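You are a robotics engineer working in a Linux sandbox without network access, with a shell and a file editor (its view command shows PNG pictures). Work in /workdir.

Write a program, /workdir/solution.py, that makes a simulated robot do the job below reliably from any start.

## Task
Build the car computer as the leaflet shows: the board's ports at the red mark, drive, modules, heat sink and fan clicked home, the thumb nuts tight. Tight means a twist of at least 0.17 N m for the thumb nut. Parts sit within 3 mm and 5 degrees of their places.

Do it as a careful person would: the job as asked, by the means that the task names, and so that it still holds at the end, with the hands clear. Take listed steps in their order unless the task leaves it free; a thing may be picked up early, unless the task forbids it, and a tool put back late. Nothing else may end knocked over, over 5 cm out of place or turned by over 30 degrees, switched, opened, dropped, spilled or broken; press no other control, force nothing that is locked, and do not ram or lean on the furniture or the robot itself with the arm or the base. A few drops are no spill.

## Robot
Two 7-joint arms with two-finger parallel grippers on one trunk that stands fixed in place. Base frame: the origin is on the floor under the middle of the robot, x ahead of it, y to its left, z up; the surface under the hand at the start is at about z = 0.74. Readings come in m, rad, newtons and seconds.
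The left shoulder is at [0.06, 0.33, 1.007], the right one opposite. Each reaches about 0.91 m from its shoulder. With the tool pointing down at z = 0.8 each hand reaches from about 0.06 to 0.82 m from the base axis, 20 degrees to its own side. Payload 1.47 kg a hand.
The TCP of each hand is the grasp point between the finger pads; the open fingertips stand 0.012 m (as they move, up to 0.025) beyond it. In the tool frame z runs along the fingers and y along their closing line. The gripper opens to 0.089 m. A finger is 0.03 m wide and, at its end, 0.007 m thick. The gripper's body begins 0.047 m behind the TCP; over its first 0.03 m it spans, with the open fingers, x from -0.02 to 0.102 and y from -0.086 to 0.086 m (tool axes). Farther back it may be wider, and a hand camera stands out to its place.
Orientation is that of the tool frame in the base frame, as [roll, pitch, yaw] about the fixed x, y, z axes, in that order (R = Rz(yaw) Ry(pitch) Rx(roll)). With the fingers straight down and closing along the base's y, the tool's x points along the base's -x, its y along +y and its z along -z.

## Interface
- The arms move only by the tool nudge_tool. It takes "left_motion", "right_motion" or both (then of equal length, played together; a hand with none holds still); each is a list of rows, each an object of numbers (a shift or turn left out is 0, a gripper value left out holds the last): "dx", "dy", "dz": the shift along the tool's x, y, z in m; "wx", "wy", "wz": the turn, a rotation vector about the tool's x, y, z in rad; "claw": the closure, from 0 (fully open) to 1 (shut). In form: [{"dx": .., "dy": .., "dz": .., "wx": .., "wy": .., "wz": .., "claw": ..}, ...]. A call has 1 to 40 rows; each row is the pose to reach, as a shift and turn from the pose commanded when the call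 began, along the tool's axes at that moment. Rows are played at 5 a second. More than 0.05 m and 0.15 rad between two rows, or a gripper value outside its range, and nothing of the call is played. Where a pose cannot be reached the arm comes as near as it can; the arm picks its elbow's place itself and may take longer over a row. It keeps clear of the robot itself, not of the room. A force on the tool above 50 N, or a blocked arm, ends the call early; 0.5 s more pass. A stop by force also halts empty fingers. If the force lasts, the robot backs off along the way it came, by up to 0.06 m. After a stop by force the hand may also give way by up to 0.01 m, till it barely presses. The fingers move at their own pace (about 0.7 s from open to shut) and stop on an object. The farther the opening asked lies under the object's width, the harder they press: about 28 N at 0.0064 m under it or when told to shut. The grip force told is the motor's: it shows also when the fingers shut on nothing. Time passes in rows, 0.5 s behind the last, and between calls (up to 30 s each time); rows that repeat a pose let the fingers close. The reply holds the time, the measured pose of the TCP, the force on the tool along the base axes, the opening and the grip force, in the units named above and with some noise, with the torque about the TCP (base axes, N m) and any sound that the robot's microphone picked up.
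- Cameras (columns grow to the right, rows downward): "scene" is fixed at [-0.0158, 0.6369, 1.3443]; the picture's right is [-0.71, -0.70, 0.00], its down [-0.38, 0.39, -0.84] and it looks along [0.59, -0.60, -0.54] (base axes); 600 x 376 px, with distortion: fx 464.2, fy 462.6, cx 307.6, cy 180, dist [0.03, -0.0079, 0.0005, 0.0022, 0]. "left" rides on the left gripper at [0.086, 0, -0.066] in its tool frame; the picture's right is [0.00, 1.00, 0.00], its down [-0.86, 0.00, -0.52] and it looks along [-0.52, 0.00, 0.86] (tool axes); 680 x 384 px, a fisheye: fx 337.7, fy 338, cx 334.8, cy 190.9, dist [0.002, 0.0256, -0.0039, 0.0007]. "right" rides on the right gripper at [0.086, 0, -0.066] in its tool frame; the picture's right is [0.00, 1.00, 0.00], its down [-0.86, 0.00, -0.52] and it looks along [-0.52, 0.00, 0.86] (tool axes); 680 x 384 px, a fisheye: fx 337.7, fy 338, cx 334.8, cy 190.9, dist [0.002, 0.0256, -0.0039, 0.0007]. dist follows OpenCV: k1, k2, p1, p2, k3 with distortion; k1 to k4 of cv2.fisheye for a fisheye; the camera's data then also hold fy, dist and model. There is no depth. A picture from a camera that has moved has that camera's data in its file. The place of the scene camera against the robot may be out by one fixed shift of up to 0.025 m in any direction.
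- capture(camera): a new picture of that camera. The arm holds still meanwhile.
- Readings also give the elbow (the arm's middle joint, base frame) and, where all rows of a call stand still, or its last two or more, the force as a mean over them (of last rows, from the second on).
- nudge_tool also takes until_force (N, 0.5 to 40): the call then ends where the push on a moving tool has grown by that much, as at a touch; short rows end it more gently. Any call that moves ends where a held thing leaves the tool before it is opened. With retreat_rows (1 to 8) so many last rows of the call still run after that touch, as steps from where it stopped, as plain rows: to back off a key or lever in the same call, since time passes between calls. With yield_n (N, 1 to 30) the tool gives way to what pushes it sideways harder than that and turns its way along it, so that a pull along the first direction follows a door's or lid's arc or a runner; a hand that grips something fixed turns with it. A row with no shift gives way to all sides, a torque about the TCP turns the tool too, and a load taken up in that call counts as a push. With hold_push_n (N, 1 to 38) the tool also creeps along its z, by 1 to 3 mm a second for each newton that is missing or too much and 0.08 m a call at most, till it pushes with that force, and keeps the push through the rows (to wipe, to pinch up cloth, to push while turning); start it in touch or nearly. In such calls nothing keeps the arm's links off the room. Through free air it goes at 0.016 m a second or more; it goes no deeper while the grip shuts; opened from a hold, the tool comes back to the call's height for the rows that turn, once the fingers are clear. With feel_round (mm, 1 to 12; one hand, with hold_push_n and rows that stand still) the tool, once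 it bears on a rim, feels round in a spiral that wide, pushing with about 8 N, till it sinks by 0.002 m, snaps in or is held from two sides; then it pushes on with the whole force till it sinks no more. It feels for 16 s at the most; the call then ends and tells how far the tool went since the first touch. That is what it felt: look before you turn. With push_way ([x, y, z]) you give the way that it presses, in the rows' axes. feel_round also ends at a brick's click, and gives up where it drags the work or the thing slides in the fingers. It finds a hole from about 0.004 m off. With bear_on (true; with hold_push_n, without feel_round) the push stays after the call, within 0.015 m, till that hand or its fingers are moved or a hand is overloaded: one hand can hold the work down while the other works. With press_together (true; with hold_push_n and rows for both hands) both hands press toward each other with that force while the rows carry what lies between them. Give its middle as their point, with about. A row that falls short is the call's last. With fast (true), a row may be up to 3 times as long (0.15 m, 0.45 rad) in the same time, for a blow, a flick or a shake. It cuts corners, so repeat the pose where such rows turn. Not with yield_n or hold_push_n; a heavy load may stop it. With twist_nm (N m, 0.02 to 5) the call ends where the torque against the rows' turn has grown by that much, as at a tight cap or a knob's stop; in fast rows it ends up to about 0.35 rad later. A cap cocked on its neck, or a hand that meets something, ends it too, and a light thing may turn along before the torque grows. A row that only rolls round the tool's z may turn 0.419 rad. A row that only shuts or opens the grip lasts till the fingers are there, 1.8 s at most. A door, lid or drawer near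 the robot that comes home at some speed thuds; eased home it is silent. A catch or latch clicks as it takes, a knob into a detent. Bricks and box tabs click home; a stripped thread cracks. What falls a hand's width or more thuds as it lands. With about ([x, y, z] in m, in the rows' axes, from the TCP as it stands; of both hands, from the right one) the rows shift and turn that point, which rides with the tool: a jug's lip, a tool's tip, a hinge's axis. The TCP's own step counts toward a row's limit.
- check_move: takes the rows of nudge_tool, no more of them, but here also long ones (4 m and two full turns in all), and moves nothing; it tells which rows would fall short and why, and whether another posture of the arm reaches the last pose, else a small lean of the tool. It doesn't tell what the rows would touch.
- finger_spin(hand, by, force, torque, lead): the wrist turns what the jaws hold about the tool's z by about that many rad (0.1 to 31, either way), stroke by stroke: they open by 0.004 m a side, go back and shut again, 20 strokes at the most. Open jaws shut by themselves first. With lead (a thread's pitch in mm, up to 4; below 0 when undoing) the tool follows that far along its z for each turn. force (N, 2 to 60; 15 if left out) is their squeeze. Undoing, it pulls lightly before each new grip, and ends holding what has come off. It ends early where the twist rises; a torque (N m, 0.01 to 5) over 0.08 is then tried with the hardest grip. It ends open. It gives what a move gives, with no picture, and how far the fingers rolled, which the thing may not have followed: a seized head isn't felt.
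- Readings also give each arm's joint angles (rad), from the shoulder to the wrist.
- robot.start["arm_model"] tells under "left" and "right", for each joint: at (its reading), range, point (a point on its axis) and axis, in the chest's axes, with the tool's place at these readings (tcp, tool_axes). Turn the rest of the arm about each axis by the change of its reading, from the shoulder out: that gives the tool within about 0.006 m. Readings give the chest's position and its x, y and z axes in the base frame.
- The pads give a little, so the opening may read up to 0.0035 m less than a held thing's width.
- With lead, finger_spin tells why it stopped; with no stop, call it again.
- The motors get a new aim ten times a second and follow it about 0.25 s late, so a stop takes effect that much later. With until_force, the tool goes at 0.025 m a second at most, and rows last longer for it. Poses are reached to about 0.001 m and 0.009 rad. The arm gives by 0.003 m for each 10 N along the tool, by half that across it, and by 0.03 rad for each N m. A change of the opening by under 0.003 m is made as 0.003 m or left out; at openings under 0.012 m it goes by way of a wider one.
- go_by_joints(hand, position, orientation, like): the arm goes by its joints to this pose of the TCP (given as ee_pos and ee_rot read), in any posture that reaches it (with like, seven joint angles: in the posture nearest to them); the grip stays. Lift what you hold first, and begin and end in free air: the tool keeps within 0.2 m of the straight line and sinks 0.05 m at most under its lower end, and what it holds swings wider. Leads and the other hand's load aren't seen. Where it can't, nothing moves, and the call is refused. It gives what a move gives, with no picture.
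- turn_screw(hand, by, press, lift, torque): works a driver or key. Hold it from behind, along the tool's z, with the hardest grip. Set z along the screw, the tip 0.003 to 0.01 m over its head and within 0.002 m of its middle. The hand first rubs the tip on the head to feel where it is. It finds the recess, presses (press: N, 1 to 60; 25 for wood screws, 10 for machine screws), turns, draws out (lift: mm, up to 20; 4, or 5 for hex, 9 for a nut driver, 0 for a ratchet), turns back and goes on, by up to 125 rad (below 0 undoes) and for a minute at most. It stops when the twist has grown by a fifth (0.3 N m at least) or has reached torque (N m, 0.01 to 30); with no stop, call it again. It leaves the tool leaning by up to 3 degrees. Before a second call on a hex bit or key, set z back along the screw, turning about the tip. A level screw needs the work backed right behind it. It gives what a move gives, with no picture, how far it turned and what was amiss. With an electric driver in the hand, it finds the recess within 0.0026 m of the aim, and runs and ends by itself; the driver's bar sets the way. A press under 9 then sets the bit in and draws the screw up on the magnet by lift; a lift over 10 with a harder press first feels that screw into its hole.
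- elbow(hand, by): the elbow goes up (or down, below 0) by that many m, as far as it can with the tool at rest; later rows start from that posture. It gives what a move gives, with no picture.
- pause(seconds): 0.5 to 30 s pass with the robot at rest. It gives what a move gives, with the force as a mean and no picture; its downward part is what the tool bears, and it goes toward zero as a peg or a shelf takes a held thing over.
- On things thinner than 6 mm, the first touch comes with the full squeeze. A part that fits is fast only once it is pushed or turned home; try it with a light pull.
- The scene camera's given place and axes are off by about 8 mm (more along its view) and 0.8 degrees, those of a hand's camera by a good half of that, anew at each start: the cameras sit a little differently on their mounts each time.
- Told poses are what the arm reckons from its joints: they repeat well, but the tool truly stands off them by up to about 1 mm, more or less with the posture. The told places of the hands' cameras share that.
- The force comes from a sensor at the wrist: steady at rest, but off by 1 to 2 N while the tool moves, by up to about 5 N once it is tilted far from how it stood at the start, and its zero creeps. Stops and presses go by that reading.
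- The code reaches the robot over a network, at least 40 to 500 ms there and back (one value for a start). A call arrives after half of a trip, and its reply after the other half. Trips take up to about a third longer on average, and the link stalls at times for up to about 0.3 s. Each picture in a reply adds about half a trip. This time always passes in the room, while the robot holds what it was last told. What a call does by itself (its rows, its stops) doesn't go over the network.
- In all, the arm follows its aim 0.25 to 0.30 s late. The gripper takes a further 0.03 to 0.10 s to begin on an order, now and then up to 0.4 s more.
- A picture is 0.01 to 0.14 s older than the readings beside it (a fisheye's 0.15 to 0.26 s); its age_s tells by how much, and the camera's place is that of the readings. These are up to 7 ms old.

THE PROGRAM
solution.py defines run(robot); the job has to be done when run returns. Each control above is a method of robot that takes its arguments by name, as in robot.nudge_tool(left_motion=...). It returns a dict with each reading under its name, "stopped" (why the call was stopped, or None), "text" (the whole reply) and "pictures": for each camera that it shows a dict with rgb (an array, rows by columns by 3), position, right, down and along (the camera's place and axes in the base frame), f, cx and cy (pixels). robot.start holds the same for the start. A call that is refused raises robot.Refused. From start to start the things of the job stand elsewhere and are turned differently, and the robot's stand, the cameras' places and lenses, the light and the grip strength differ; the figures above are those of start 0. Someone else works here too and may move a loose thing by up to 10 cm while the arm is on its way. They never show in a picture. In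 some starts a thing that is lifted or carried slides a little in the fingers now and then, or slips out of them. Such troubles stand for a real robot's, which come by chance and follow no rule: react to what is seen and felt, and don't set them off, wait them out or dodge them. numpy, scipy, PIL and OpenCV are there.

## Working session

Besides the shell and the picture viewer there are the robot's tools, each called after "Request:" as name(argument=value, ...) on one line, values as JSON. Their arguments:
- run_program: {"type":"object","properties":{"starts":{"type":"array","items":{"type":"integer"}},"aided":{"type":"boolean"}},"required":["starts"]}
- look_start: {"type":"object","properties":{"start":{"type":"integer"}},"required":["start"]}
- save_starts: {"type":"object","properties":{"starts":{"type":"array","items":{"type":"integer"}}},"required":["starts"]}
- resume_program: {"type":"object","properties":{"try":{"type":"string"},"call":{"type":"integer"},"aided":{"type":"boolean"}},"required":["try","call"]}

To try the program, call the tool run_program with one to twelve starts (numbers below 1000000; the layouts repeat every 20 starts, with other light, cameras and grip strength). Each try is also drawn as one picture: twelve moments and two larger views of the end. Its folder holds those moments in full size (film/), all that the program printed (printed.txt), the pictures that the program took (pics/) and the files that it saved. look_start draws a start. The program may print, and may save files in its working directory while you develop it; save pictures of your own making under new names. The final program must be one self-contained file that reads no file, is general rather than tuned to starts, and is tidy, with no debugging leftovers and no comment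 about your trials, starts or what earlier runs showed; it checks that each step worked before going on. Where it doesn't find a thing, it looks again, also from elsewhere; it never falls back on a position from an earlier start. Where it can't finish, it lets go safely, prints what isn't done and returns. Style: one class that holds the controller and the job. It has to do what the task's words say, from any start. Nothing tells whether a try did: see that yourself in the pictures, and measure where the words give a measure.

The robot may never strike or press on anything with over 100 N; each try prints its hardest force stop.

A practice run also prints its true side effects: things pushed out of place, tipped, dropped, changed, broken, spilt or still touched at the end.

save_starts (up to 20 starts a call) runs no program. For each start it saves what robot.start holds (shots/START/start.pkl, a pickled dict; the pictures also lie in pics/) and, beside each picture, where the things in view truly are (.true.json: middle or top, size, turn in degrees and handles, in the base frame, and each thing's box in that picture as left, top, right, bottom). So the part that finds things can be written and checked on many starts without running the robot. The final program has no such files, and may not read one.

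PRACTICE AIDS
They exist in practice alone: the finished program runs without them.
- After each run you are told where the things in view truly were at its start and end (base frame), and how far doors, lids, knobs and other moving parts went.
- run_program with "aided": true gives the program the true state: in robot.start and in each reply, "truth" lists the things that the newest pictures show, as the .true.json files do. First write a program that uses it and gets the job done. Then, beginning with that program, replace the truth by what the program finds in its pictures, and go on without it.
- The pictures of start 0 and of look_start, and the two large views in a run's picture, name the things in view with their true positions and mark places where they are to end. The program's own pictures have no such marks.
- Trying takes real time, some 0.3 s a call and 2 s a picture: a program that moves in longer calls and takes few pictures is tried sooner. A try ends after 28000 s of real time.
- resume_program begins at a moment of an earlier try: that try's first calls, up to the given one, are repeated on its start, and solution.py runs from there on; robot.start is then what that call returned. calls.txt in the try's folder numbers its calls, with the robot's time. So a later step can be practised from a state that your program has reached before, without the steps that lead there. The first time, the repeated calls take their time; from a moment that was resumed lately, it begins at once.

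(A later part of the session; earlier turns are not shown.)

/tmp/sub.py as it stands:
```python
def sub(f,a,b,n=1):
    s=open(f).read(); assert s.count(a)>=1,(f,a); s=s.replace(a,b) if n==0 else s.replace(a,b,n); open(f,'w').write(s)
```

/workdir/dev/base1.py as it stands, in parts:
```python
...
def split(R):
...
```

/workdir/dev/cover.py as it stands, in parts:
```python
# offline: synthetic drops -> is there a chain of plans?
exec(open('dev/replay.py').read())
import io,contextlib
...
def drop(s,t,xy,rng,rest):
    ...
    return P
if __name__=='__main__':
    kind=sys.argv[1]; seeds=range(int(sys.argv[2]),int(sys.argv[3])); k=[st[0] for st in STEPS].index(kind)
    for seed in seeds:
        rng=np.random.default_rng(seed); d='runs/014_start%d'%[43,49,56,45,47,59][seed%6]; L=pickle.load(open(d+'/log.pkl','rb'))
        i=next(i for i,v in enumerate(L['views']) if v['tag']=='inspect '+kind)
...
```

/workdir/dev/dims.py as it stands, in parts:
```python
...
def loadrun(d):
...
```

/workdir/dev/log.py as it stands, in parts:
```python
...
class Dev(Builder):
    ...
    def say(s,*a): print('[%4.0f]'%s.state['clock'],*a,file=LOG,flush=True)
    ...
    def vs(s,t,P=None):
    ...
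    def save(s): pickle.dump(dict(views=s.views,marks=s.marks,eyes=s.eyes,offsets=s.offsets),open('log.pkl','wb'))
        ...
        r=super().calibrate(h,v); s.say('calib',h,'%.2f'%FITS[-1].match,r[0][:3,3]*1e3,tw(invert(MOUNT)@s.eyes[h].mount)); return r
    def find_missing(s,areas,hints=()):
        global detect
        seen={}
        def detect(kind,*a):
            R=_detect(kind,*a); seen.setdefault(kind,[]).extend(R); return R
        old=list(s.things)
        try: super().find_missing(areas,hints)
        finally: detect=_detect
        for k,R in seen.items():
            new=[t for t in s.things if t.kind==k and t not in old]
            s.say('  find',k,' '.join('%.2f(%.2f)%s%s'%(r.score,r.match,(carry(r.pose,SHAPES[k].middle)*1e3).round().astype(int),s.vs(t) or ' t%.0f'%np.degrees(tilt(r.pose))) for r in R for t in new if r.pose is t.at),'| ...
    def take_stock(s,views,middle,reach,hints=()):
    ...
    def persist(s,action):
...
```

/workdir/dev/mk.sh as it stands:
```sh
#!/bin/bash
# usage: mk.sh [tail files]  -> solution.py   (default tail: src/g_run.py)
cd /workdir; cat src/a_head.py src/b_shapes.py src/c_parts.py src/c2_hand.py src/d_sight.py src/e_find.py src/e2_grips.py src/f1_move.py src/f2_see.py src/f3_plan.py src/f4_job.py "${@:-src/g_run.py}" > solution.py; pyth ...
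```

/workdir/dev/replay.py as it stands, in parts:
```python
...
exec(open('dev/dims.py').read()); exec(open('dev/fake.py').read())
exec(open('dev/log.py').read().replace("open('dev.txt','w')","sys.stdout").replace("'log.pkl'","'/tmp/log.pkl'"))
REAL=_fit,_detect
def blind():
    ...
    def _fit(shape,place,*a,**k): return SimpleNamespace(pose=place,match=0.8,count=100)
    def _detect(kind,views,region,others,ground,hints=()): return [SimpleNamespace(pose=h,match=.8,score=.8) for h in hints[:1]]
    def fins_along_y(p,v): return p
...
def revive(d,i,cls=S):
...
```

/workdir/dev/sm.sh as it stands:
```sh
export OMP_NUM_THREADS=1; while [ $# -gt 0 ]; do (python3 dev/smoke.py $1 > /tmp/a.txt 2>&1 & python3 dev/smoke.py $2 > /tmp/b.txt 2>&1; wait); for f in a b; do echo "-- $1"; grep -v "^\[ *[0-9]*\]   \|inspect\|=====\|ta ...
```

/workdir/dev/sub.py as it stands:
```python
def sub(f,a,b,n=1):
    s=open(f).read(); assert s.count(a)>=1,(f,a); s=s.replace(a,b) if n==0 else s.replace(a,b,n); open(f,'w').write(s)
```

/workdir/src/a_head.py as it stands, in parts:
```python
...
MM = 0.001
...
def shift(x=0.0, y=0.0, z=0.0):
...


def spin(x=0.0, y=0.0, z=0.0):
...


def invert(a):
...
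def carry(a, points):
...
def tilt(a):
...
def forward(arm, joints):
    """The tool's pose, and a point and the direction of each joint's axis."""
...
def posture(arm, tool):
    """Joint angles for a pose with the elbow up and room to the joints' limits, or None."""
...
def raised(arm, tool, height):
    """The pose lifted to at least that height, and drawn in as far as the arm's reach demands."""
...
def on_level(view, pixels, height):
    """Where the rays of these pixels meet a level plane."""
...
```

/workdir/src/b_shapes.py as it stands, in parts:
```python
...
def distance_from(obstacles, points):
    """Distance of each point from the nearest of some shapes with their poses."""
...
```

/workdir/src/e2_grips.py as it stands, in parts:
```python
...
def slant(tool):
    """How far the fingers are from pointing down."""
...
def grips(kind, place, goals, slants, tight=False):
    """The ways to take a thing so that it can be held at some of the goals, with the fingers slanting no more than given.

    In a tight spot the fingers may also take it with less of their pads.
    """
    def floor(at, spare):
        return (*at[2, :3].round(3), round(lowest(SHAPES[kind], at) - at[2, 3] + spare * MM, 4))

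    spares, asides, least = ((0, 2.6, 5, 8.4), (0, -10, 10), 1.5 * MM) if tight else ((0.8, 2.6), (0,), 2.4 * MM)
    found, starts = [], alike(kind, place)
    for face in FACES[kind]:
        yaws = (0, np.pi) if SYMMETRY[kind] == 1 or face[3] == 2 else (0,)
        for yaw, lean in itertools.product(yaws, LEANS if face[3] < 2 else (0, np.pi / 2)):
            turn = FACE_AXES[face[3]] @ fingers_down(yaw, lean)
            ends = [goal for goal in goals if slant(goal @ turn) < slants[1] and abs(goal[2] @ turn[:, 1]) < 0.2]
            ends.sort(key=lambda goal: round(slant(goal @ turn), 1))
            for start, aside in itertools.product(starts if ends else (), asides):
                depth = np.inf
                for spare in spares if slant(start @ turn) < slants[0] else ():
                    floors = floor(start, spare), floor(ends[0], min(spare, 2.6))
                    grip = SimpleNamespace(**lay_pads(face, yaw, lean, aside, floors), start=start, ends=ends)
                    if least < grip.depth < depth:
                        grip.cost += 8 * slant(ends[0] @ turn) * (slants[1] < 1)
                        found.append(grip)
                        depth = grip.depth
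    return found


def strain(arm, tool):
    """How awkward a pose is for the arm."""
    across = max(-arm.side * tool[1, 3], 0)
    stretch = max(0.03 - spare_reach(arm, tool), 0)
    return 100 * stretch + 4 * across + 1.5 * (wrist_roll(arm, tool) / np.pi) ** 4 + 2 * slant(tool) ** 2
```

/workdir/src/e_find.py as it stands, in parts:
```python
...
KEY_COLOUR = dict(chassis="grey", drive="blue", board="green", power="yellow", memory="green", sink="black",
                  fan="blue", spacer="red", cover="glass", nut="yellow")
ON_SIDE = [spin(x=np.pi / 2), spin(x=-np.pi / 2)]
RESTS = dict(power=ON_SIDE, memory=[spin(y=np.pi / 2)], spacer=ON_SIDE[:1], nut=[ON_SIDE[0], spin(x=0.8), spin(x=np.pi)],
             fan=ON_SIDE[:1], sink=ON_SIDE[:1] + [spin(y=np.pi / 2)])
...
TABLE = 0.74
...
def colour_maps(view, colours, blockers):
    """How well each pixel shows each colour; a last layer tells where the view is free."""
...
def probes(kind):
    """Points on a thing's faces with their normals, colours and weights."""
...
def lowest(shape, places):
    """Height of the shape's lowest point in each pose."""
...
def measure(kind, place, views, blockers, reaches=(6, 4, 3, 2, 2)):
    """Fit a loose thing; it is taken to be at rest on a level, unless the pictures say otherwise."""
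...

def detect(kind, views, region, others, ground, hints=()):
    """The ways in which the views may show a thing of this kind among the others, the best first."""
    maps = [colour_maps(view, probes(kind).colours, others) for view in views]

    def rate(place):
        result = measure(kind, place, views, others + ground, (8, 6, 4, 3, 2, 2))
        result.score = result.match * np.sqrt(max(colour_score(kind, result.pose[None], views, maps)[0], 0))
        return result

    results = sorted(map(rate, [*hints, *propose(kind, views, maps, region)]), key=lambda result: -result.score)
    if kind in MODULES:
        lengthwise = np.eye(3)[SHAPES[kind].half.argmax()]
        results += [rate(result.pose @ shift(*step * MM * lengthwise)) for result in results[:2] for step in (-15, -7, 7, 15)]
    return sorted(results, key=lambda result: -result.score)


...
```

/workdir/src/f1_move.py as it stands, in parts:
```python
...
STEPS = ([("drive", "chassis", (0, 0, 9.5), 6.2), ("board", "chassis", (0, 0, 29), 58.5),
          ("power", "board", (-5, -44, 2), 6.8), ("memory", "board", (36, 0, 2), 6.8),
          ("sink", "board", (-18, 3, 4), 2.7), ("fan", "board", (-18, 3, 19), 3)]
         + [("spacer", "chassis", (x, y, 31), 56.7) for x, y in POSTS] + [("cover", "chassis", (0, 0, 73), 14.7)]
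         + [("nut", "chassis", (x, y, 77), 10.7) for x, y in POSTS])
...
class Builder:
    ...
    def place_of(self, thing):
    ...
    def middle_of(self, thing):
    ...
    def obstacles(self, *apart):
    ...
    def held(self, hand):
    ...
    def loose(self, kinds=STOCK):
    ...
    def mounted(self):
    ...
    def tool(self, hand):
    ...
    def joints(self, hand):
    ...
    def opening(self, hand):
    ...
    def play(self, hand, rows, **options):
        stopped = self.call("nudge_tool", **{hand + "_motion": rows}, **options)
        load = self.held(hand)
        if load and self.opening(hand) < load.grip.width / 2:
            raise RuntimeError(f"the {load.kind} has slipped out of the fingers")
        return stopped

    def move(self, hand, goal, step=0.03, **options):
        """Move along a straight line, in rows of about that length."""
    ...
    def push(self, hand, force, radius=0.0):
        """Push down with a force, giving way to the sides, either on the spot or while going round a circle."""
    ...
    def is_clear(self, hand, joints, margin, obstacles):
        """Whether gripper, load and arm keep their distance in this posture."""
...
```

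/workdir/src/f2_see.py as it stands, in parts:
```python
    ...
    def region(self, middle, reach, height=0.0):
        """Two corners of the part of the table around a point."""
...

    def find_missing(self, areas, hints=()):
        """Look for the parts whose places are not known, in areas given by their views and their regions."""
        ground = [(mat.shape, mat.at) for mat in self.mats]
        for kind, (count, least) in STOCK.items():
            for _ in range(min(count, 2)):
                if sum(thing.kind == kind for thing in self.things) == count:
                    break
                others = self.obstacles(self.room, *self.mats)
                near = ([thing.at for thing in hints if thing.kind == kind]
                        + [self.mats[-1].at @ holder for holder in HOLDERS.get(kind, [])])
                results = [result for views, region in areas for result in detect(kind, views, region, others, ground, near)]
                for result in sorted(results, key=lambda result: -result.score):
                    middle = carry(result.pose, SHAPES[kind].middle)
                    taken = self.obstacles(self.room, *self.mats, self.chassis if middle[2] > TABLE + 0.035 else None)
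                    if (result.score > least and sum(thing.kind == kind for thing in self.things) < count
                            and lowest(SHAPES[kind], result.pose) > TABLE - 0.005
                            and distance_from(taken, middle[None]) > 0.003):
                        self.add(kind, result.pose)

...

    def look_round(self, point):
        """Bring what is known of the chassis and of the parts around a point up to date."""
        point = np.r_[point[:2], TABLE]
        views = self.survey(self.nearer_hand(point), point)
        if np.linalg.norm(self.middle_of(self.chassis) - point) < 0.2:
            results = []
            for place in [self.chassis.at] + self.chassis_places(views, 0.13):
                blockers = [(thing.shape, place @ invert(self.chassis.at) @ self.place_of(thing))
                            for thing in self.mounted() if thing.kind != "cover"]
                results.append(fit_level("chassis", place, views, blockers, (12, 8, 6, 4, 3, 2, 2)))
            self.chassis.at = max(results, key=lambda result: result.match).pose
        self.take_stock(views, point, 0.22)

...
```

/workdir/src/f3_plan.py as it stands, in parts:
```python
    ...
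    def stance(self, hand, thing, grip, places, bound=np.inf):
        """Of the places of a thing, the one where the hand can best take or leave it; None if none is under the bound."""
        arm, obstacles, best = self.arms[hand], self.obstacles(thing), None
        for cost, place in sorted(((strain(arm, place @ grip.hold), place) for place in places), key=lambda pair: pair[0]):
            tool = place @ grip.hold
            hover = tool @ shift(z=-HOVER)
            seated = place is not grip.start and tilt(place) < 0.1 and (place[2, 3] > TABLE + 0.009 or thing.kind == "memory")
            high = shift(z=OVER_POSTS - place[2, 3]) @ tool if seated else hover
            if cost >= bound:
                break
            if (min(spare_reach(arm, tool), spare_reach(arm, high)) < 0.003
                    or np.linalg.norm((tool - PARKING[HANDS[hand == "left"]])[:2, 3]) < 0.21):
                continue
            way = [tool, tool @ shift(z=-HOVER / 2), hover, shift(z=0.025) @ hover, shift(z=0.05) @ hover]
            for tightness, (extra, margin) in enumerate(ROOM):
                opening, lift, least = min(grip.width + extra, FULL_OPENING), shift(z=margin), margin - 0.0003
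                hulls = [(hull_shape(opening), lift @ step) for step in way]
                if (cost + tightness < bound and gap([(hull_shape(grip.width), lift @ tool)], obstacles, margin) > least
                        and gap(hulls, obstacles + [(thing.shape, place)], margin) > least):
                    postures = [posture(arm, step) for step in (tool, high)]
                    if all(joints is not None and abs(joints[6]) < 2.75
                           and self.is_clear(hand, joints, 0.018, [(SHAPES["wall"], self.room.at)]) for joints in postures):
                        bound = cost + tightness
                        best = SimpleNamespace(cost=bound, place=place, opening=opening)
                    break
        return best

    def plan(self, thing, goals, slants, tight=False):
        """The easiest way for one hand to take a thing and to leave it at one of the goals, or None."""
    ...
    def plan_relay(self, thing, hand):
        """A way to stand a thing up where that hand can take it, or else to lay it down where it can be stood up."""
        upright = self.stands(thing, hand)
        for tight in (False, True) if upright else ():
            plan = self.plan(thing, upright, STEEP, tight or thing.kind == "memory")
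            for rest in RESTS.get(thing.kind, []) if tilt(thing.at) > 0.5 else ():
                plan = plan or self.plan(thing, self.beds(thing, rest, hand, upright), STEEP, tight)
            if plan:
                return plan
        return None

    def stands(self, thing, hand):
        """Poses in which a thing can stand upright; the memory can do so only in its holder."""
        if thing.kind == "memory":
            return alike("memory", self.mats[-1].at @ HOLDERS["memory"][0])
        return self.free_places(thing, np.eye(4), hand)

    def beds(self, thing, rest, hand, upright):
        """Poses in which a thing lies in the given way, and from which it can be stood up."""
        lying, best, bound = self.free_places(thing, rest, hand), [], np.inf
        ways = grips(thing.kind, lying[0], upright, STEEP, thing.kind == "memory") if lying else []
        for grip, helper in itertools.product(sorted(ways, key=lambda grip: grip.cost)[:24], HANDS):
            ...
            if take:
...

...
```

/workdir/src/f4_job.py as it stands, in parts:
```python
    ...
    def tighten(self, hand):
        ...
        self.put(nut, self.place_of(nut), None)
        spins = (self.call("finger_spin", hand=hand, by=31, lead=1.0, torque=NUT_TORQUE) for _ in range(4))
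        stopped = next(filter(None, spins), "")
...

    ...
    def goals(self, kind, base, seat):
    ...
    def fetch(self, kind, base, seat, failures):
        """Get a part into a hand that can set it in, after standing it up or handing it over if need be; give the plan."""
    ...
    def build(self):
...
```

```bash
cd /workdir && cat > /tmp/p.py <<'EOF'
exec(open('dev/sub.py').read())
f='src/f3_plan.py'
sub(f,'''        return best

    def free_places''','''        return best or lying

    def free_places''')
sub(f,'''"""Poses in which a thing lies in the given way, and from which it can be stood up."""''','''"""Free places where a thing can lie in the given way; if possible, one from which it can be stood up."""''')
f='src/e_find.py'
sub(f,'''def detect(kind, views, region, others, ground, hints=()):
    """The ways in which the views may show a thing of this kind among the others, the best first."""
    maps = [colour_maps(view, probes(kind).colours, others) for view in views]
''','''def look_alikes(kind, others):
    """Those pieces of the other things that have about the same colour as this kind."""
    pieces = []
    for shape, place in others:
        same = np.isin(shape.colours, SIMILAR.get(KEY_COLOUR[kind], KEY_COLOUR[kind]))
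        if same.any():
            piece = dict(vars(shape), low=shape.low[same] - MM, high=shape.high[same] + MM, round=shape.round[same])
            pieces.append((SimpleNamespace(**piece), place))
    return pieces


def detect(kind, views, region, others, ground, hints, on_top):
    """The ways in which the views may show a thing of this kind among the others, or on top of them, the best first."""
    colours = probes(kind).colours
    maps = [colour_maps(view, colours, look_alikes(kind, others) if on_top else others) for view in views]
    for layers in maps if on_top else ():
        layers[..., -2] = layers[..., -1] - layers[..., colours.index(KEY_COLOUR[kind])]
''')
sub(f,'''ON_SIDE = [''','''SIMILAR = dict(black=["black", "chip", "dull"], yellow=["yellow", "gold"], glass=["glass", "grey"])
ON_SIDE = [''')
f='src/f2_see.py'
s=open(f).read()
a=s.index('    def find_missing'); b=s.index('    def look_round')
s=s[:a]+'''    def find_missing(self, areas, hints=(), on_top=False):
        """Look for the parts whose places are not known, in areas given by their views and their regions."""
        ground = [(mat.shape, mat.at) for mat in self.mats]
        for kind, (count, least) in STOCK.items():
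            shape = SHAPES[kind]
            for _ in range(min(count, 2)):
                if sum(thing.kind == kind for thing in self.things) == count:
                    break
                others = self.obstacles(self.room, *self.mats)
                near = ([thing.at for thing in hints if thing.kind == kind]
                        + [self.mats[-1].at @ holder for holder in HOLDERS.get(kind, [])])
                results = [result for views, region in areas
                           for result in detect(kind, views, region, others, ground, near, on_top)]
                for result in sorted(results, key=lambda result: -result.score):
                    middle = carry(result.pose, shape.middle)
                    # A part that is high over the table may have one of the chassis' posts through its middle.
                    taken = self.obstacles(self.room, *self.mats, self.chassis if middle[2] > TABLE + 0.035 else None)
                    if (result.score > least and sum(thing.kind == kind for thing in self.things) < count
                            and lowest(shape, result.pose) > TABLE - 0.005
                            and distance_from(taken, middle[None]) > min(0.003, shape.half.min() / 2)):
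                        self.add(kind, result.pose)

    def take_stock(self, views, middle, reach, hints=()):
        """Measure the loose parts around a point anew, forget those that are gone, and look for the missing ones."""
        for thing in self.loose():
            if np.linalg.norm(self.middle_of(thing) - middle) < reach:
                result = measure(thing.kind, thing.at, views, self.obstacles(thing, self.room))
                if result.match > 0.45:
                    thing.at = result.pose
                elif result.match < 0.25 and result.count > 30:
                    self.things.remove(thing)
        self.find_missing([(views, self.region(middle, reach, 0.017))], hints)
        self.find_missing([(views, self.region(middle, reach, 0.09))], hints, on_top=True)

'''+s[b:]
open(f,'w').write(s)
f='dev/log.py'
sub(f,'def find_missing(s,areas,hints=()):','def find_missing(s,areas,hints=(),on_top=False):')
sub(f,'super().find_missing(areas,hints)','super().find_missing(areas,hints,on_top)')
sub(f,"s.say('  find',k,","s.say('  find'+'TOP'*on_top,k,")
sub('dev/replay.py','ground,hints=()):','ground,hints=(),top=0):')
sub('dev/smoke.py','ground,hints=()):','ground,hints=(),top=0):')
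EOF
python3 /tmp/p.py; cat > /tmp/d.py <<'EOF'
import sys
src=open('dev/cover.py').read().split("if __name__")[0]; exec(src)
kind=sys.argv[1]; k=[st[0] for st in STEPS].index(kind)
class T(S):
    def travel(s,h,goal):
        try: super().travel(h,goal)
        except RuntimeError:
            arm=s.arms[h]; print('start',s.tool(h)[:3,3],s.joints(h),'goal',goal[:3,3],np.degrees(slant(goal)),posture(arm,goal))
            for height in TABLE + np.array([0.13, 0.16, 0.20, 0.25, 0.32]):
                a,b=posture(arm,raised(arm,s.tool(h),height)),posture(arm,raised(arm,goal,height)); print(a,b)
                if a is not None and b is not None: print([int(s.is_clear(h,q,0.014,s.obstacles())) for q in np.linspace(a,b,20)])
            raise
for seed in map(int,sys.argv[2:]):
        rng=np.random.default_rng(seed); d='runs/014_start%d'%[43,49,56,45,47,59][seed%6]; L=pickle.load(open(d+'/log.pkl','rb'))
        i=next(i for i,v in enumerate(L['views']) if v['tag']=='inspect '+kind)
        s=revive(d,i,T); t=s.loose([kind])[0]
        for o in s.loose([kind])[1:]: o.kind='x'+kind
        f=rng.uniform(0,1)**2; xy=(s.middle_of(t)*(1-f)+f*s.middle_of(s.chassis))[:2]+rng.normal(size=2)*0.025
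        rests=RESTS.get(kind,[])*2*(kind in('memory','power','spacer','nut'))+[np.eye(4)]*(kind not in('memory','spacer'))
        t.at=drop(s,t,xy,rng,rests[rng.integers(len(rests))]); np.set_printoptions(precision=2)
        try: s.fetch(kind,next(o for o in s.things if o.kind==STEPS[k][1]),shift(*np.array(STEPS[k][2])*MM),0)
        except RuntimeError as e: print(e)
EOF
python3 /tmp/d.py nut 17 21 28 | grep -v "find\|last\|load\|inspect" | cut -c1-160
```

```text
[  12] take nut left c6.0 w25 d3 slant 23/67 open 39/39 v2
[  23] put [318.62  27.43 752.5 ] t90
start [0.28 0.07 0.87] [ 2.23  1.56 -0.66  2.97  0.51 -1.54  1.43] goal [0.32 0.02 0.83] 5.729577951308263 [ 0.93  0.03 -0.    2.44 -0.16  0.69 -1.31]
None [ 0.92 -0.06  0.    2.41 -0.14  0.81 -1.34]
None [ 0.92 -0.11  0.01  2.37 -0.12  0.9  -1.35]
None [ 0.92 -0.17  0.01  2.3  -0.11  1.02 -1.36]
None [ 0.92 -0.21  0.01  2.2  -0.1   1.17 -1.38]
None [ 0.93 -0.24  0.01  2.02 -0.1   1.37 -1.4 ]
there is no free way for the arm
[  12] take nut right c0.0 w25 d10 slant 0/0 open 39/39 v2
[  21] put [ 570.32 -100.91  763.02] t180
[  38] take nut right c0.0 w25 d10 slant 0/0 open 39/39 v6
[  47] put [ 570.32 -100.91  763.02] t180
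[  64] take nut right c0.0 w25 d10 slant 0/0 open 39/39 v10
[  73] put [ 570.32 -100.91  763.02] t180
[  90] take nut right c0.0 w25 d10 slant 0/0 open 39/39 v14
[  99] put [ 570.32 -100.91  763.02] t180
there is no way to bring the nut to its place
[  12] take nut left c0.4 w25 d8 slant 11/11 open 39/39 v2
   GO left sag 0 dev 104 [-0.53 -0.7  -0.    2.46 -0.    1.38 -2.07] [ 0.61  0.24  0.04  2.06  0.24  0.76 -1.26] [ 300.  470. 1030.] [459.36 -10.67 870.  ]
[  23] put [345.45  25.42 755.02] t180
[  40] take nut right c6.6 w25 d3 slant 23/67 open 39/39 v6
[  51] put [345.45  25.42 752.5 ] t90
   GO left sag 0 dev 101 [-0.53 -0.7  -0.    2.46 -0.    1.38 -2.07] [ 0.88 -0.04  0.    2.39 -0.14  0.76 -1.77] [ 300.  470. 1030.] [340.06  15.07 870.  ]
[  70] take nut left c4.7 w25 d5 slant 23/67 open 39/39 v10
[  79] put [345.45  25.42 740.02] t0
   GO left sag 1 dev 123 [ 0.91 -0.98  0.35  3.07  1.16 -0.19 -0.77] [ 0.86 -0.28  0.01  2.08 -0.08  1.28 -2.25] [ 304.06   66.84 1060.03] [ 336.51   25.42 1060
[  99] take nut left c0.0 w25 d11 slant 0/0 open 39/39 v14
```

```bash
cd /workdir && cat > /tmp/p.py <<'EOF'
exec(open('dev/sub.py').read())
f='src/f3_plan.py'
s=open(f).read()
a=s.index('        upright = self.stands(thing, hand)'); b=s.index('    def stands')
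s=s[:a]+'''        stages = [self.stands(thing, hand)]
        for rest in RESTS.get(thing.kind, []) if tilt(thing.at) > 0.5 else ():
            stages.append(self.beds(thing, rest, hand, sum(stages, [])))
        return next(filter(None, (self.plan(thing, goals, STEEP, tight) for tight in (False, True) for goals in stages)), None)

'''+s[b:]
open(f,'w').write(s)
sub(f,'return best or lying','return best')
sub(f,'def beds(self, thing, rest, hand, upright):','def beds(self, thing, rest, hand, goals):')
sub(f,'"""Free places where a thing can lie in the given way; if possible, one from which it can be stood up."""','"""Poses in which a thing lies in the given way, and from which it can be brought to one of the goals."""')
sub(f,'grips(thing.kind, lying[0], upright, STEEP, thing.kind == "memory")','grips(thing.kind, lying[0], goals, STEEP)')
f='src/e2_grips.py'
sub(f,'''    spares, asides, least =''','''    tight = tight or carry(place, SHAPES[kind].middle)[2] - lowest(SHAPES[kind], place) < 0.003
    spares, asides, least =''')
sub(f,'In a tight spot the fingers may also take it with less of their pads.','In a tight spot, or if it is very flat, the fingers may also take it with less of their pads.')
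EOF
python3 /tmp/p.py; cat > /tmp/d.py <<'EOF'
exec(open('dev/dims.py').read()); import glob
R=[]
for d in glob.glob('runs/01[14]_*/log.pkl'):
    L=pickle.load(open(d,'rb'))
    for v in L['views']:
        w=carry(v['tool'],-0.247*UP); sy=.33 if v['hand']=='left' else -.33
        R.append((np.hypot(*w[:2]),np.hypot(w[0]-.06,w[1]-sy),*w,np.degrees(slant(v['tool'])),v['hand'],v['tag'],d[5:16]))
for k in (0,1):
    for r in sorted(R,key=lambda r:r[k])[:8]: print(np.array(r[:6]),*r[6:])
EOF
python3 /tmp/d.py; grep -h -i -E "short|refus|clear of|itself" runs/014*/dev.txt | cut -c1-250 | sort -k5 | head -20; ls runs/014_start43/film | head -3
```

```text
[ 0.12  0.3   0.12 -0.04  0.89 67.21] right put 014_start53
[ 0.27  0.3   0.25 -0.1   1.04 23.84] right take nut 014_start50
[ 0.29  0.38  0.28 -0.02  0.95 55.98] right put 014_start54
[ 0.29  0.26  0.25 -0.14  0.97 45.32] right take power 014_start41
[ 0.3   0.29  0.27 -0.12  0.97 45.32] right put 014_start41
[ 0.31  0.24  0.25 -0.19  1.04 22.  ] right take nut 014_start53
[ 0.33  0.25  0.27 -0.2   1.09  5.67] right inspect spacer 014_start59
[ 0.35  0.35  0.33 -0.1   1.07  5.62] right inspect nut 014_start53
[ 0.36  0.21  0.26 -0.26  0.96 56.44] right put 014_start41
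[ 0.45  0.22  0.28 -0.36  1.01 33.69] right take spacer 014_start54
[ 0.31  0.24  0.25 -0.19  1.04 22.  ] right take nut 014_start53
[ 0.47  0.24  0.3  -0.36  1.21 14.32] right survey 014_start53
[ 0.37  0.25  0.29 -0.23  1.08  0.18] right take spacer 014_start59
[ 0.33  0.25  0.27 -0.2   1.09  5.67] right inspect spacer 014_start59
[ 0.46  0.25  0.31  0.33  1.21 14.38] left survey 011_start27
[ 0.4   0.25  0.3  -0.26  1.09  5.73] right inspect spacer 014_start59
[ 381] TROUBLE in recover go_by_joints was refused: it found no way there; nothing moved
[ 382] TROUBLE in recover go_by_joints was refused: it found no way there; nothing moved
[ 383] TROUBLE in recover go_by_joints was refused: it found no way there; nothing moved
[1008] TROUBLE  go_by_joints was refused: it found no way there; nothing moved
[2470] TROUBLE  go_by_joints was refused: it found no way there; nothing moved
[ 249] TROUBLE  go_by_joints was refused: it found no way there; nothing moved
[ 305] TROUBLE  go_by_joints was refused: it found no way there; nothing moved
[ 325] TROUBLE  go_by_joints was refused: it found no way there; nothing moved
[ 380] TROUBLE  go_by_joints was refused: it found no way there; nothing moved
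[ 400] TROUBLE  go_by_joints was refused: it found no way there; nothing moved
[ 403] TROUBLE  go_by_joints was refused: it found no way there; nothing moved
[ 480] TROUBLE  go_by_joints was refused: it found no way there; nothing moved
[ 498] TROUBLE  go_by_joints was refused: it found no way there; nothing moved
[ 554] TROUBLE  go_by_joints was refused: it found no way there; nothing moved
[ 591] TROUBLE  go_by_joints was refused: it found no way there; nothing moved
[ 692] TROUBLE  go_by_joints was refused: it found no way there; nothing moved
00_0s.png
01_51s.png
02_114s.png
```

```bash
cd /workdir && cat > /tmp/p.py <<'EOF'
exec(open('dev/sub.py').read())
f='src/e2_grips.py'
sub(f,'''    return 100 * stretch + 4 * across''','''    cramp = max(0.26 - carry(tool, -0.247 * UP)[0], 0)
    return 100 * stretch + 50 * cramp + 4 * across''')
EOF
python3 /tmp/p.py; export OMP_NUM_THREADS=1; (for s in 7 17 21 28; do python3 dev/cover.py nut $s $((s+1)); done > /tmp/a.txt 2>&1; timeout 400 python3 dev/cover.py power 9 22 >> /tmp/a.txt 2>&1 & (for s in 15 21 28; do python3 dev/cover.py memory $s $((s+1)); done; timeout 400 python3 dev/cover.py nut 30 60) > /tmp/b.txt 2>&1; wait); cat /tmp/a.txt /tmp/b.txt | grep -v "GO\|ok.*slant [0-9]*/0$" | cut -c1-170;  cat /tmp/a.txt /tmp/b.txt | grep -c " ok "; grep -h "t180" /tmp/a.txt /tmp/b.txt | cut -c1-170
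```

```text
21 FAIL there is no way to b z9 t180 right_mat 2 8s 
28 FAIL there is no way to b z-0 t180 chassis 8 10s 
13 ok z9 t0 chassis 2 1s left c5.9 w10 d13 slant 22/22
15 FAIL there is no way to b z10 t90 chassis 2 7s 
21 FAIL there is no way to b z0 t86 board 2 4s 
33 FAIL there is no way to b z-0 t180 xnut 8 5s 
39 FAIL there is no way to b z9 t180 right_mat 2 6s 
51 FAIL there is no way to b z77 t180 cover 2 9s 
59 FAIL there is no free way z0 t180 right_mat 4 11s right c2.3 w25 d6 slant 33/34
42
7 ok z9 t180 right_mat 2 11s right c6.2 w25 d3 slant 56/34 / right c4.7 w25 d5 slant 23/67 / left c0.0 w25 d11 slant 0/0
17 ok z9 t180 chassis 2 14s left c9.9 w25 d3 slant 23/67 / right c5.5 w25 d5 slant 23/67 / left c0.0 w25 d11 slant 0/0
21 FAIL there is no way to b z9 t180 right_mat 2 8s 
28 FAIL there is no way to b z-0 t180 chassis 8 10s 
33 FAIL there is no way to b z-0 t180 xnut 8 5s 
39 FAIL there is no way to b z9 t180 right_mat 2 6s 
51 FAIL there is no way to b z77 t180 cover 2 9s 
55 ok z-0 t180 right_mat 16 9s right c5.8 w25 d3 slant 23/67 / right c4.7 w25 d5 slant 23/67 / left c0.1 w25 d11 slant 0/0
59 FAIL there is no free way z0 t180 right_mat 4 11s right c2.3 w25 d6 slant 33/34
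```

```bash
cd /workdir && cat > /tmp/p.py <<'EOF'
exec(open('dev/sub.py').read())
f='src/f3_plan.py'
s=open(f).read()
a=s.index('        lying, best, bound = self.free_places'); b=s.index('    def free_places')
s=s[:a]+'''        lying, helpers = self.free_places(thing, rest, hand), (hand, HANDS[hand == "left"])
        ways = grips(thing.kind, lying[0], goals, STEEP) if lying else []
        for grip, helper in itertools.product(sorted(ways, key=lambda grip: grip.cost)[:24], helpers):
            if self.stance(helper, thing, grip, grip.ends, 6):
                starts = [place @ invert(lying[0]) @ grip.start for place in lying]
                starts = [start for start in starts if self.stance(helper, thing, grip, [start], 6)]
                if starts:
                    return [start @ spin(z=yaw) for start in starts for yaw in (0, np.pi)]
        return []

'''+s[b:]
open(f,'w').write(s)
EOF
python3 /tmp/p.py; export OMP_NUM_THREADS=1; (for s in 7 17 21 28 33 39 51 59; do python3 dev/cover.py nut $s $((s+1)); done > /tmp/a.txt 2>&1 & (for s in 0 1 2 6 16; do python3 dev/cover.py memory $s $((s+1)); done;  for s in 11 12 27; do python3 dev/cover.py spacer $s $((s+1)); done; for s in 0 2; do python3 dev/cover.py power $s $((s+1)); done) > /tmp/b.txt 2>&1; wait); cat /tmp/a.txt /tmp/b.txt | grep -v "GO" | cut -c1-190
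```

```text
7 ok z9 t180 right_mat 2 16s right c5.8 w25 d3 slant 23/67 / left c4.8 w25 d5 slant 23/67 / left c0.0 w25 d11 slant 0/0
17 ok z9 t180 chassis 2 24s right c6.5 w25 d3 slant 23/67 / left c5.2 w25 d5 slant 23/67 / left c0.0 w25 d11 slant 0/0
21 ok z9 t180 right_mat 2 18s right c6.2 w25 d3 slant 23/67 / right c4.8 w25 d5 slant 23/67 / right c0.0 w25 d11 slant 0/0
28 ok z-0 t180 chassis 8 26s left c6.5 w25 d3 slant 23/67 / right c7.5 w25 d5 slant 23/67 / left c0.0 w25 d11 slant 0/0
33 ok z-0 t180 xnut 8 32s right c1.0 w25 d8 slant 22/22 / right c6.2 w25 d3 slant 23/67 / left c5.9 w25 d5 slant 23/67 / right c0.0 w25 d11 slant 0/0
39 ok z9 t180 right_mat 2 18s right c6.2 w25 d3 slant 23/67 / right c4.8 w25 d5 slant 23/67 / right c0.0 w25 d11 slant 0/0
51 ok z77 t180 cover 2 22s right c6.6 w25 d3 slant 23/67 / right c6.9 w25 d5 slant 23/67 / right c0.0 w25 d11 slant 0/0
59 ok z0 t180 right_mat 4 41s right c2.2 w25 d6 slant 33/34 / right c6.3 w25 d3 slant 23/67 / left c5.2 w25 d5 slant 23/67 / left c0.0 w25 d11 slant 0/0
0 ok z0 t93 left_mat 2 6s left c6.9 w68 d2 slant 13/11 / left c8.9 w68 d3 slant 56/34 / left c1.0 w4 d15 slant 0/0
1 ok z9 t89 left_mat 2 5s left c7.5 w30 d4 slant 1/0 / left c9.3 w68 d3 slant 56/34 / left c1.3 w4 d15 slant 0/0
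2 ok z9 t109 left_mat 2 5s left c6.3 w68 d3 slant 8/11 / left c10.5 w68 d3 slant 56/34 / left c2.1 w4 d15 slant 0/0
6 ok z0 t90 chassis 19 5s left c5.3 w68 d4 slant 0/0 / left c8.9 w68 d3 slant 56/34 / left c1.0 w4 d15 slant 0/0
16 ok z9 t90 left_mat 1 9s left c6.8 w68 d3 slant 22/22 / left c9.2 w68 d2 slant 34/56 / left c1.1 w4 d15 slant 0/0
11 ok z4 t75 right_mat 2 15s right c2.5 w14 d5 slant 4/11 / right c4.5 w14 d4 slant 34/56 / left c1.0 w14 d15 slant 0/0
12 ok z9 t90 right_mat 2 10s right c3.0 w42 d12 slant 0/0 / left c4.5 w14 d5 slant 56/34 / left c1.0 w14 d15 slant 0/0
27 ok z0 t76 right_mat 2 16s right c2.1 w14 d5 slant 9/23 / left c5.7 w14 d4 slant 34/56 / left c1.0 w14 d15 slant 0/0
0 ok z9 t90 fan 2 12s left c8.6 w44 d4 slant 34/34 / left c7.2 w44 d5 slant 34/56 / left c0.0 w10 d15 slant 0/0
2 ok z6 t101 left_mat 2 11s left c3.8 w44 d7 slant 15/11 / left c6.6 w44 d6 slant 45/45 / left c0.6 w10 d15 slant 0/0
```

```bash
cd /workdir && cat > dev/top.py <<'EOF'
# offline: false positives of the on-top search on logged view groups
exec(open('dev/replay.py').read())
def groups(V):
    G=[]; i=0
    while i<len(V):
        j=i
        while j<len(V) and V[j].tag==V[i].tag and V[j].hand==V[i].hand and j-i<(3 if V[i].tag=='survey' else 2): j+=1
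        if V[i].tag.startswith(('survey','inspect')) and j-i>1 and len(V[i].meta['things'])>8: G.append((i,j))
        i=j
    return G
def centre(vs): return np.r_[np.mean([on_level(v,v.centre,TABLE) for v in vs],0)[:2],TABLE]
if __name__=='__main__':
  for d in sys.argv[1:]:
    V,eyes=loadrun(d)
    G=groups(V); G=[g for g in G if V[g[0]].tag=='survey']+[g for g in G if V[g[0]].tag!='survey'][3::6]
    for i,j in G[:7]:
        s=revive(d,j-1); vs=V[i:j]; c=centre(vs); out=[]; t0=time.time()
        for v in vs: v.eye.wood=v.meta['wood']; v.eye.mount=v.meta['mount']
        for kind in STOCK:
            others=s.obstacles(s.room,*s.mats); ground=[(m.shape,m.at) for m in s.mats]
            R=REAL[1](kind,vs,s.region(c,0.22 if j-i==3 else 0.1,0.09),others,ground,[],True)
            for r in R:
                m=carry(r.pose,SHAPES[kind].middle); taken=s.obstacles(s.room,*s.mats,s.chassis if m[2]>TABLE+0.035 else None)
                if lowest(SHAPES[kind],r.pose)>TABLE-0.005 and distance_from(taken,m[None])>min(0.003,SHAPES[kind].half.min()/2):
                    if r.score>0.6*STOCK[kind][1]: out.append('%s %.2f%s %s'%(kind,r.score,'!'*(r.score>STOCK[kind][1]),(carry(invert(s.chassis.at),m)*1e3).round().astype(int)))
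                    break
        print(d[5:],i,vs[0].tag,'%.0fs'%(time.time()-t0),' | '.join(out),flush=True)
EOF
export OMP_NUM_THREADS=1; (timeout 570 python3 dev/top.py runs/014_start{53,43,56} > /tmp/a.txt 2>&1 & timeout 570 python3 dev/top.py runs/014_start{50,49,54} > /tmp/b.txt 2>&1; wait); cat /tmp/a.txt /tmp/b.txt | cut -c1-190
```

```text
Traceback (most recent call last):
  File "/workdir/dev/top.py", line 25, in <module>
    if r.score>0.6*STOCK[kind][1]: out.append('%s %.2f%s %s'%(kind,r.score,'!'*(r.score>STOCK[kind][1]),(carry(invert(s.chassis.at),m)*1e3).round().astype(int)))
                                                                           ~~~^^~~~~~~~~~~~~~~~~~~~~~~~
TypeError: can't multiply sequence by non-int of type 'numpy.bool'
Traceback (most recent call last):
  File "/workdir/dev/top.py", line 25, in <module>
    if r.score>0.6*STOCK[kind][1]: out.append('%s %.2f%s %s'%(kind,r.score,'!'*(r.score>STOCK[kind][1]),(carry(invert(s.chassis.at),m)*1e3).round().astype(int)))
                                                                           ~~~^^~~~~~~~~~~~~~~~~~~~~~~~
TypeError: can't multiply sequence by non-int of type 'numpy.bool'
```

```bash
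cd /workdir && sed -i "s/'!'\*(r.score>STOCK\[kind\]\[1\])/'!'*int(r.score>STOCK[kind][1])/" dev/top.py; export OMP_NUM_THREADS=1; (timeout 570 python3 dev/top.py runs/014_start{53,43,56} > /tmp/a.txt 2>&1 & timeout 570 python3 dev/top.py runs/014_start{50,49,54} > /tmp/b.txt 2>&1; wait); cat /tmp/a.txt /tmp/b.txt | cut -c1-190
```

```text
014_start53 35 survey 17s fan 0.29 [ -10 -157   28] | sink 0.33 [ -1 -63  26] | cover 0.54! [-304  -80   18] | nut 0.29 [-273  -41   76] | memory 0.63! [ -93 -180   15] | power 0.22 [-273  -
014_start53 40 survey 14s fan 0.34 [ -10 -170   39] | sink 0.28 [-25 -68  36] | cover 0.25 [-249  -43   92] | nut 0.35 [-317 -365   84] | memory 0.19 [-195   23   74]
014_start53 45 survey 14s drive 0.28 [-282   50   93] | fan 0.28 [ -20 -167   73] | sink 0.29 [-40 -68  58] | memory 0.23 [-280    2  111] | power 0.33! [-285  -58   77]
014_start53 50 survey 14s sink 0.25 [  15 -240   26] | cover 0.41! [-273  -23   27] | nut 0.36 [-317 -367   86] | power 0.23 [-276  -50   78]
014_start53 110 survey 10s nut 0.82! [242 438   8]
014_start53 32 inspect memory 8s sink 0.32 [-29 -61  37]
014_start53 60 inspect fan 8s memory 0.21 [-31 -55  55]
014_start43 17 survey 16s cover 0.23 [223 -38  87] | spacer 0.31 [221  -2  30] | memory 0.22 [ 193 -161   64] | power 0.29 [224  67 104]
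014_start43 35 inspect power 5s 
014_start43 69 inspect spacer 6s nut 0.80! [-131 -263   17]
014_start43 105 inspect nut 3s 
014_start56 19 survey 13s memory 0.21 [-198  181   89]
014_start56 38 inspect memory 8s fan 0.30 [ -49 -115  101]
014_start56 71 inspect spacer 3s 
014_start50 77 survey 12s sink 0.28 [188  -1  28] | spacer 0.85! [ 65 143   8] | memory 0.19 [-134  185  106]
014_start50 82 survey 11s 
014_start50 87 survey 12s fan 0.34 [-5 11 71] | sink 0.28 [14 41 26] | memory 0.19 [-141  178  104]
014_start50 92 survey 11s fan 0.30 [-8 19 77] | sink 0.37 [110 -36 161] | cover 0.25 [134 -81 128]
014_start50 34 inspect memory 9s 
014_start50 67 inspect spacer 5s memory 0.19 [  4  49 101]
014_start50 97 inspect cover 8s memory 0.22 [-199  173   56]
014_start49 17 survey 14s sink 0.27 [176 135 102] | cover 0.22 [196 220  36] | memory 0.21 [135 188  39]
014_start49 89 survey 11s sink 0.30 [ 46 -54  59] | nut 0.82! [ 213 -105   16] | memory 0.18 [ 84 116 118]
014_start49 36 inspect memory 8s 
014_start49 71 inspect spacer 3s 
014_start49 104 inspect nut 4s sink 0.33 [ 154 -126   47]
014_start54 30 survey 13s fan 0.29 [-176 -123   32] | sink 0.25 [-472  131   80] | cover 0.22 [-94 157 112] | memory 0.22 [-49 -14  87] | power 0.30! [-135  200   79]
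014_start54 37 survey 13s sink 0.33 [-399   50   72] | cover 0.33 [-182  196   18] | memory 0.21 [-24 182  51] | power 0.26 [-136  188   79]
014_start54 44 survey 12s fan 0.36 [-173 -109   41] | sink 0.32 [-26 -64  23] | nut 0.30 [-117  187   78] | memory 0.21 [-24 187  34] | power 0.25 [-90 116 105]
014_start54 51 survey 12s cover 0.34 [-181  191   25] | nut 0.34 [-122  193   84] | memory 0.19 [-13  22  97]
014_start54 91 survey 11s drive 0.37 [-40  22  21] | fan 0.33 [ 1 -3 69] | cover 0.23 [ -44 -243   93] | spacer 0.87! [180 -91  29] | memory 0.22 [162 138 115]
014_start54 141 survey 10s sink 0.34 [85 -9 33] | nut 0.64! [ 301 -164    8]
014_start54 34 inspect power 5s 
```

```bash
cd /workdir && cat > /tmp/p.py <<'EOF'
exec(open('dev/sub.py').read())
f='src/f2_see.py'
sub(f,'''            shape = SHAPES[kind]
''','''            shape, least = SHAPES[kind], min(least + 0.12 * on_top, 0.55)
''')
EOF
python3 /tmp/p.py
cat > dev/drop.py <<'EOF'

# drop test: the first carry of each step loses its load at a random moment
TRIES=4; CAP=3000
class Drop(Dev):
    armed=None; rng=None; done=0
    def mount(s,kind,base,seat,rim,f):
        if s.rng is None: s.rng=np.random.default_rng(int(abs(s.chassis.at[0,3])*1e6))
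        s.arm_next=f==0 and s.rng.random()<dict(board=0.6,spacer=0.6,nut=0.6).get(kind,1); s.armed=None
        super().mount(kind,base,seat,rim,f)
        if kind=='nut':
            t=[t for t in s.mounted() if t.at is s.lastseat][0]; t.at=t.at@shift(z=0.008)
    def set_in(s,h,base,seat,rim): s.lastseat=seat; super().set_in(h,base,seat,rim)
    def tighten(s,h):
        nut=s.held(h); s.push(h,3); s.put(nut,s.place_of(nut),None); s.call('finger_spin',hand=h,by=5,lead=1.0,torque=NUT_TORQUE); s.move(h,shift(z=HOVER)@s.tool(h),0.015); return True
    def is_down(s,h,t,base,seat): return super().is_down(h,t,base,seat) or t.kind=='nut'
    def lose(s,h):
        load=s.held(h); s.say('DROP',load.kind,s.armed,'foot %.0f'%((lowest(load.shape,s.place_of(load))-TABLE)*1e3),s.middle_of(load)*1e3,'chassis frame',carry(invert(s.chassis.at),s.middle_of(load))*1e3); s.armed=None
        c=float(1-(load.grip.width+0.006)/FULL_OPENING); s.call('nudge_tool',**{h+'_motion':[dict(claw=max(c,0))]}); s.call('nudge_tool',**{h+'_motion':[dict(claw=1.0)]})
        if s.opening(h)<load.grip.width/2: raise RuntimeError('dropped')
        s.say('  (still held)')
    def pick_up(s,plan,views):
        super().pick_up(plan,views)
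        if s.arm_next:
            s.arm_next=False; s.armed=s.rng.choice(['lift','rise','way','over'],p=[.15,.2,.45,.2]); h=plan.hand
            if s.armed=='rise': s.move(h,shift(z=s.rng.uniform(0.01,0.06))@s.tool(h))
            if s.armed in('lift','rise'): s.lose(h)
    def call(s,control,**k):
        if control=='go_by_joints' and s.armed=='way' and s.held(k['hand']):
            h=k['hand']; q=s.joints(h)+(np.array(k['like'])-s.joints(h))*s.rng.uniform(0.05,0.95); T=forward(s.arms[h],q)[0]
            super().call(control,hand=h,position=(T[:3,3]-s.offsets[h]).tolist(),orientation=Rotation.from_matrix(T[:3,:3]).as_euler('xyz').tolist(),like=q.tolist()); s.lose(h)
        return super().call(control,**k)
    def measure_load(s,v,load):
        if s.armed=='over': s.lose(load.holder)
        super().measure_load(v,load)
    def put_back(s): pass
def run(robot):
    s=Drop(Spy(robot))
    try: s.build()
    except TimeUp: s.say('TIME UP')
    finally: s.say('END'); s.save()
EOF
bash dev/sm.sh 20 21 23 26 27 34 2>&1 | cut -c1-130
```

```text
-- 20
[ 221] take spacer left c2.3 w14 d15 slant 0/0 open 28/22 v39
The computer is built.
-- 21
[ 277] take spacer right c5.5 w14 d3 slant 34/56 open 28/28 v51
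[ 286] put [ 521.  -173.4  748. ] t0
[ 457] put [ 396.  -198.4  740. ] t0
The computer is built.
-- 23
[   4] take chassis left c5.6 w62 d5 slant 0/0 open 67/67 v0
[  15] SLIDE chassis True [-40.  10.   0.]
[  15] look_round [610.2  55.4 787. ] v 1
[  58] take board left c6.8 w10 d4 slant 7/11 open 24/24 v11
[  87] take power left c6.6 w44 d6 slant 45/45 open 58/58 v17
[  96] put [469.2 255.4 740. ] t0
[ 296] take spacer right c2.3 w14 d15 slant 0/0 open 28/22 v53
[ 358] take cover right c3.4 w48 d13 slant 11/11 open 62/62 v65
[ 483] put [ 544.2 -119.6  748. ] t0
[ 524] take cover left c2.0 w48 d15 slant 0/0 open 62/56 v97
[ 533] SLIDE cover True [0. 0. 0.]
The computer is built.
-- 26
[   2] take chassis left c5.6 w62 d5 slant 0/0 open 67/67 v0
[  13] SLIDE chassis True [-70.  20.   0.]
[  13] look_round [627.   85.9 787. ] v 1
[  56] take board left c2.4 w10 d6 slant 0/0 open 24/24 v11
[ 269] take spacer right c5.4 w14 d14 slant 22/22 open 28/22 v49
[ 426] put [ 495.  -139.1  740. ] t0
[ 486] put [ 495.  -164.1  740. ] t0
The computer is built.
-- 27
[ 218] take spacer right c5.8 w14 d5 slant 45/45 open 28/28 v39
[ 227] put [ 468.5 -126.8  748. ] t0
[ 274] take spacer right c4.5 w14 d5 slant 56/34 open 28/28 v49
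[ 283] put [ 493.5 -126.8  748. ] t0
[ 330] take spacer right c6.9 w14 d6 slant 40/45 open 19/28 v59
[ 339] put [ 443.5 -126.8  748. ] t0
The computer is built.
-- 34
[   2] look_round [ 346.1 -183.4 1111.9] v 0
[  45] take board left c2.0 w18 d10 slant 0/0 open 32/32 v10
[  74] take power left c7.2 w44 d5 slant 34/56 open 58/58 v16
[  83] put [596.2 318.9 748. ] t0
[ 256] take spacer right c5.0 w14 d14 slant 22/22 open 28/22 v46
[ 286] take spacer right c5.8 w14 d5 slant 45/45 open 28/28 v52
[ 295] put [ 546.2 -156.1  748. ] t0
[ 344] take spacer right c4.5 w14 d4 slant 34/56 open 28/28 v62
[ 353] put [ 446.2 -181.1  740. ] t0
[ 466] put [ 521.2 -156.1  748. ] t0
The computer is built.
```

```bash
cd /workdir && cat dev/mkstate.py dev/exp4.py dev/e.py; grep -n -A12 "memory has slipped" runs/014_start53/dev.txt | cut -c1-170
```

```text
# usage: mkstate.py run_dir view  -> dev/state.py (lets a Dev be rebuilt in a resumed run)
exec(open('dev/dims.py').read())
import base64
d,i=sys.argv[1],int(sys.argv[2]); L=pickle.load(open(d+'/log.pkl','rb')); n=int(d.split('start')[1])%20
st=pickle.load(open(f'shots/{n}/start.pkl','rb'))
S=dict(things=[(k,p.tolist(),h) for k,p,h in L['views'][i]['things']],tool=L['views'][i]['tool'].tolist(),eyes={h:(e.mount.tolist(),[w.tolist() for w in e.wood]) for h,e in L['eyes'].items()},offsets={h:o.tolist() for h,o in L['offsets'].items()},arm=st['arm_model'],chest=list(st['chest position']))
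open('dev/state.py','w').write('\nSTATE='+repr(S)+'''
def revive(robot):
    robot.start['arm_model']=STATE['arm']; robot.start['chest position']=STATE['chest']; s=Dev(robot); s.things=[]
    for h in HANDS: s.eyes[h].mount=np.array(STATE['eyes'][h][0]); s.eyes[h].wood=[np.array(w) for w in STATE['eyes'][h][1]]; s.offsets[h]=np.array(STATE['offsets'][h])
    T=[s.add(k,np.array(p)) for k,p,h in STATE['things']]; s.room,s.chassis=T[:2]; s.mats=T[2:4]
    for t,(k,p,h) in zip(T,STATE['things']):
        if h in HANDS: t.holder=h; t.at=invert(np.array(STATE['tool']))@t.at; t.grip=SimpleNamespace(width=s.opening(h))
        elif h: s.put(t,np.array(p),next(o for o in T if o.kind==h))
    return s
''')

def run(robot):
    global LOG
    import sys; LOG=sys.stdout
    s=revive(robot); h='left'; load=s.held(h); base=next(t for t in s.things if t.kind=='board'); seat=shift(.036,0,.002)
    seat=min(alike('memory',seat),key=lambda p:np.abs(invert(s.place_of(base)@p)@s.place_of(load)-np.eye(4))[:3,:3].sum()); s.cur=(load,base,seat); s.tag='x'
    s.aim(h,base)
    def feel(r,f):
        s.play(h,[{}]*3,hold_push_n=f,feel_round=r); s.where('feel',h)
    def touch(x,y):
        s.settle(h,s.place_of(base)@seat@shift(x*MM,y*MM,.0093)@invert(load.at)); s.where('start',h)
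        s.move(h,shift(z=-0.012)@s.tool(h),0.003,until_force=3.5,yield_n=2); s.where('touch',h)
    exec(EXP)
    s.push(h,1); s.aim(h,base); s.let_go(h,0.012); print([(t["centre"],t["yaw"],t["tilt"]) for t in robot.capture(camera=h).get("truth",[]) if t["name"] in("memory module","main board","computer chassis")])
EXP="s.settle(h,s.place_of(base)@seat@shift(2*MM,-3.5*MM,.011)@invert(load.at)); s.where(0,h); feel(5,26)"
57:[ 320] TROUBLE  the memory has slipped out of the fingers
58-[ 321] look_round [588.3 212.9 900.5] v 35
59-[ 336]   find memory 0.63(0.69)[557 235 756]<[-2  3  0] y7 t73/102> | rest [0.48, 0.48]
60-[ 336]   chassis [503.2  40.4 740.1] -168.1 <[0 0] y-0 t0/0>
61-[ 336] ===== memory try 1 call 202
62-[ 336] inspect memory v 38
63-[ 358]   find memory 0.62(0.69)[559 231 757]<[ 0 -1  1] y-0 t102/102> | rest [0.46, 0.46]
64-[ 358] TROUBLE  there is no way to bring the memory to its place
65-[ 365] look_round [569.3 249.1 848.2] v 40
66-[ 376]   chassis [503.2  40.4 740.1] -168.1 <[0 0] y-0 t0/0>
67-[ 376] ===== memory try 2 call 222
68-[ 376] inspect memory v 43
69-[ 390]   find memory 0.63(0.70)[558 231 757]<[-1 -1  1] y-0 t102/102> | rest [0.46, 0.46]
```

```bash
cd /workdir && grep -n -E "^ *(19[89]|20[0-4])\b" runs/014_start53/calls.txt | cut -c1-150; sed -i "s/s=Dev(robot); s.things/s=Dev(Spy(robot)); s.things/; s/t.grip=SimpleNamespace(width=s.opening(h))/t.grip=SimpleNamespace(width=s.opening(h),at=t.at)/" dev/mkstate.py; python3 dev/mkstate.py runs/014_start53 38; cat > dev/e.py <<'EOF'

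def run(robot):
    s=revive(robot); global TRIES; TRIES=3
    try:
        for kind,onto,seat,rim in STEPS[3:4]:
            s.first=0; s.persist(functools.partial(s.mount,kind,next(t for t in s.things if t.kind==onto),shift(*np.array(seat)*MM),rim*MM))
    finally: s.save()
EOF
dev/mk.sh dev/log.py dev/state.py dev/e.py
```

```text
198:198 331.3 s nudge_tool
199:199 331.4 s capture
200:200 335.2 s go_by_joints
201:201 336.1 s nudge_tool
202:202 336.4 s capture
203:203 345.7 s nudge_tool
204:204 347.1 s go_by_joints
```

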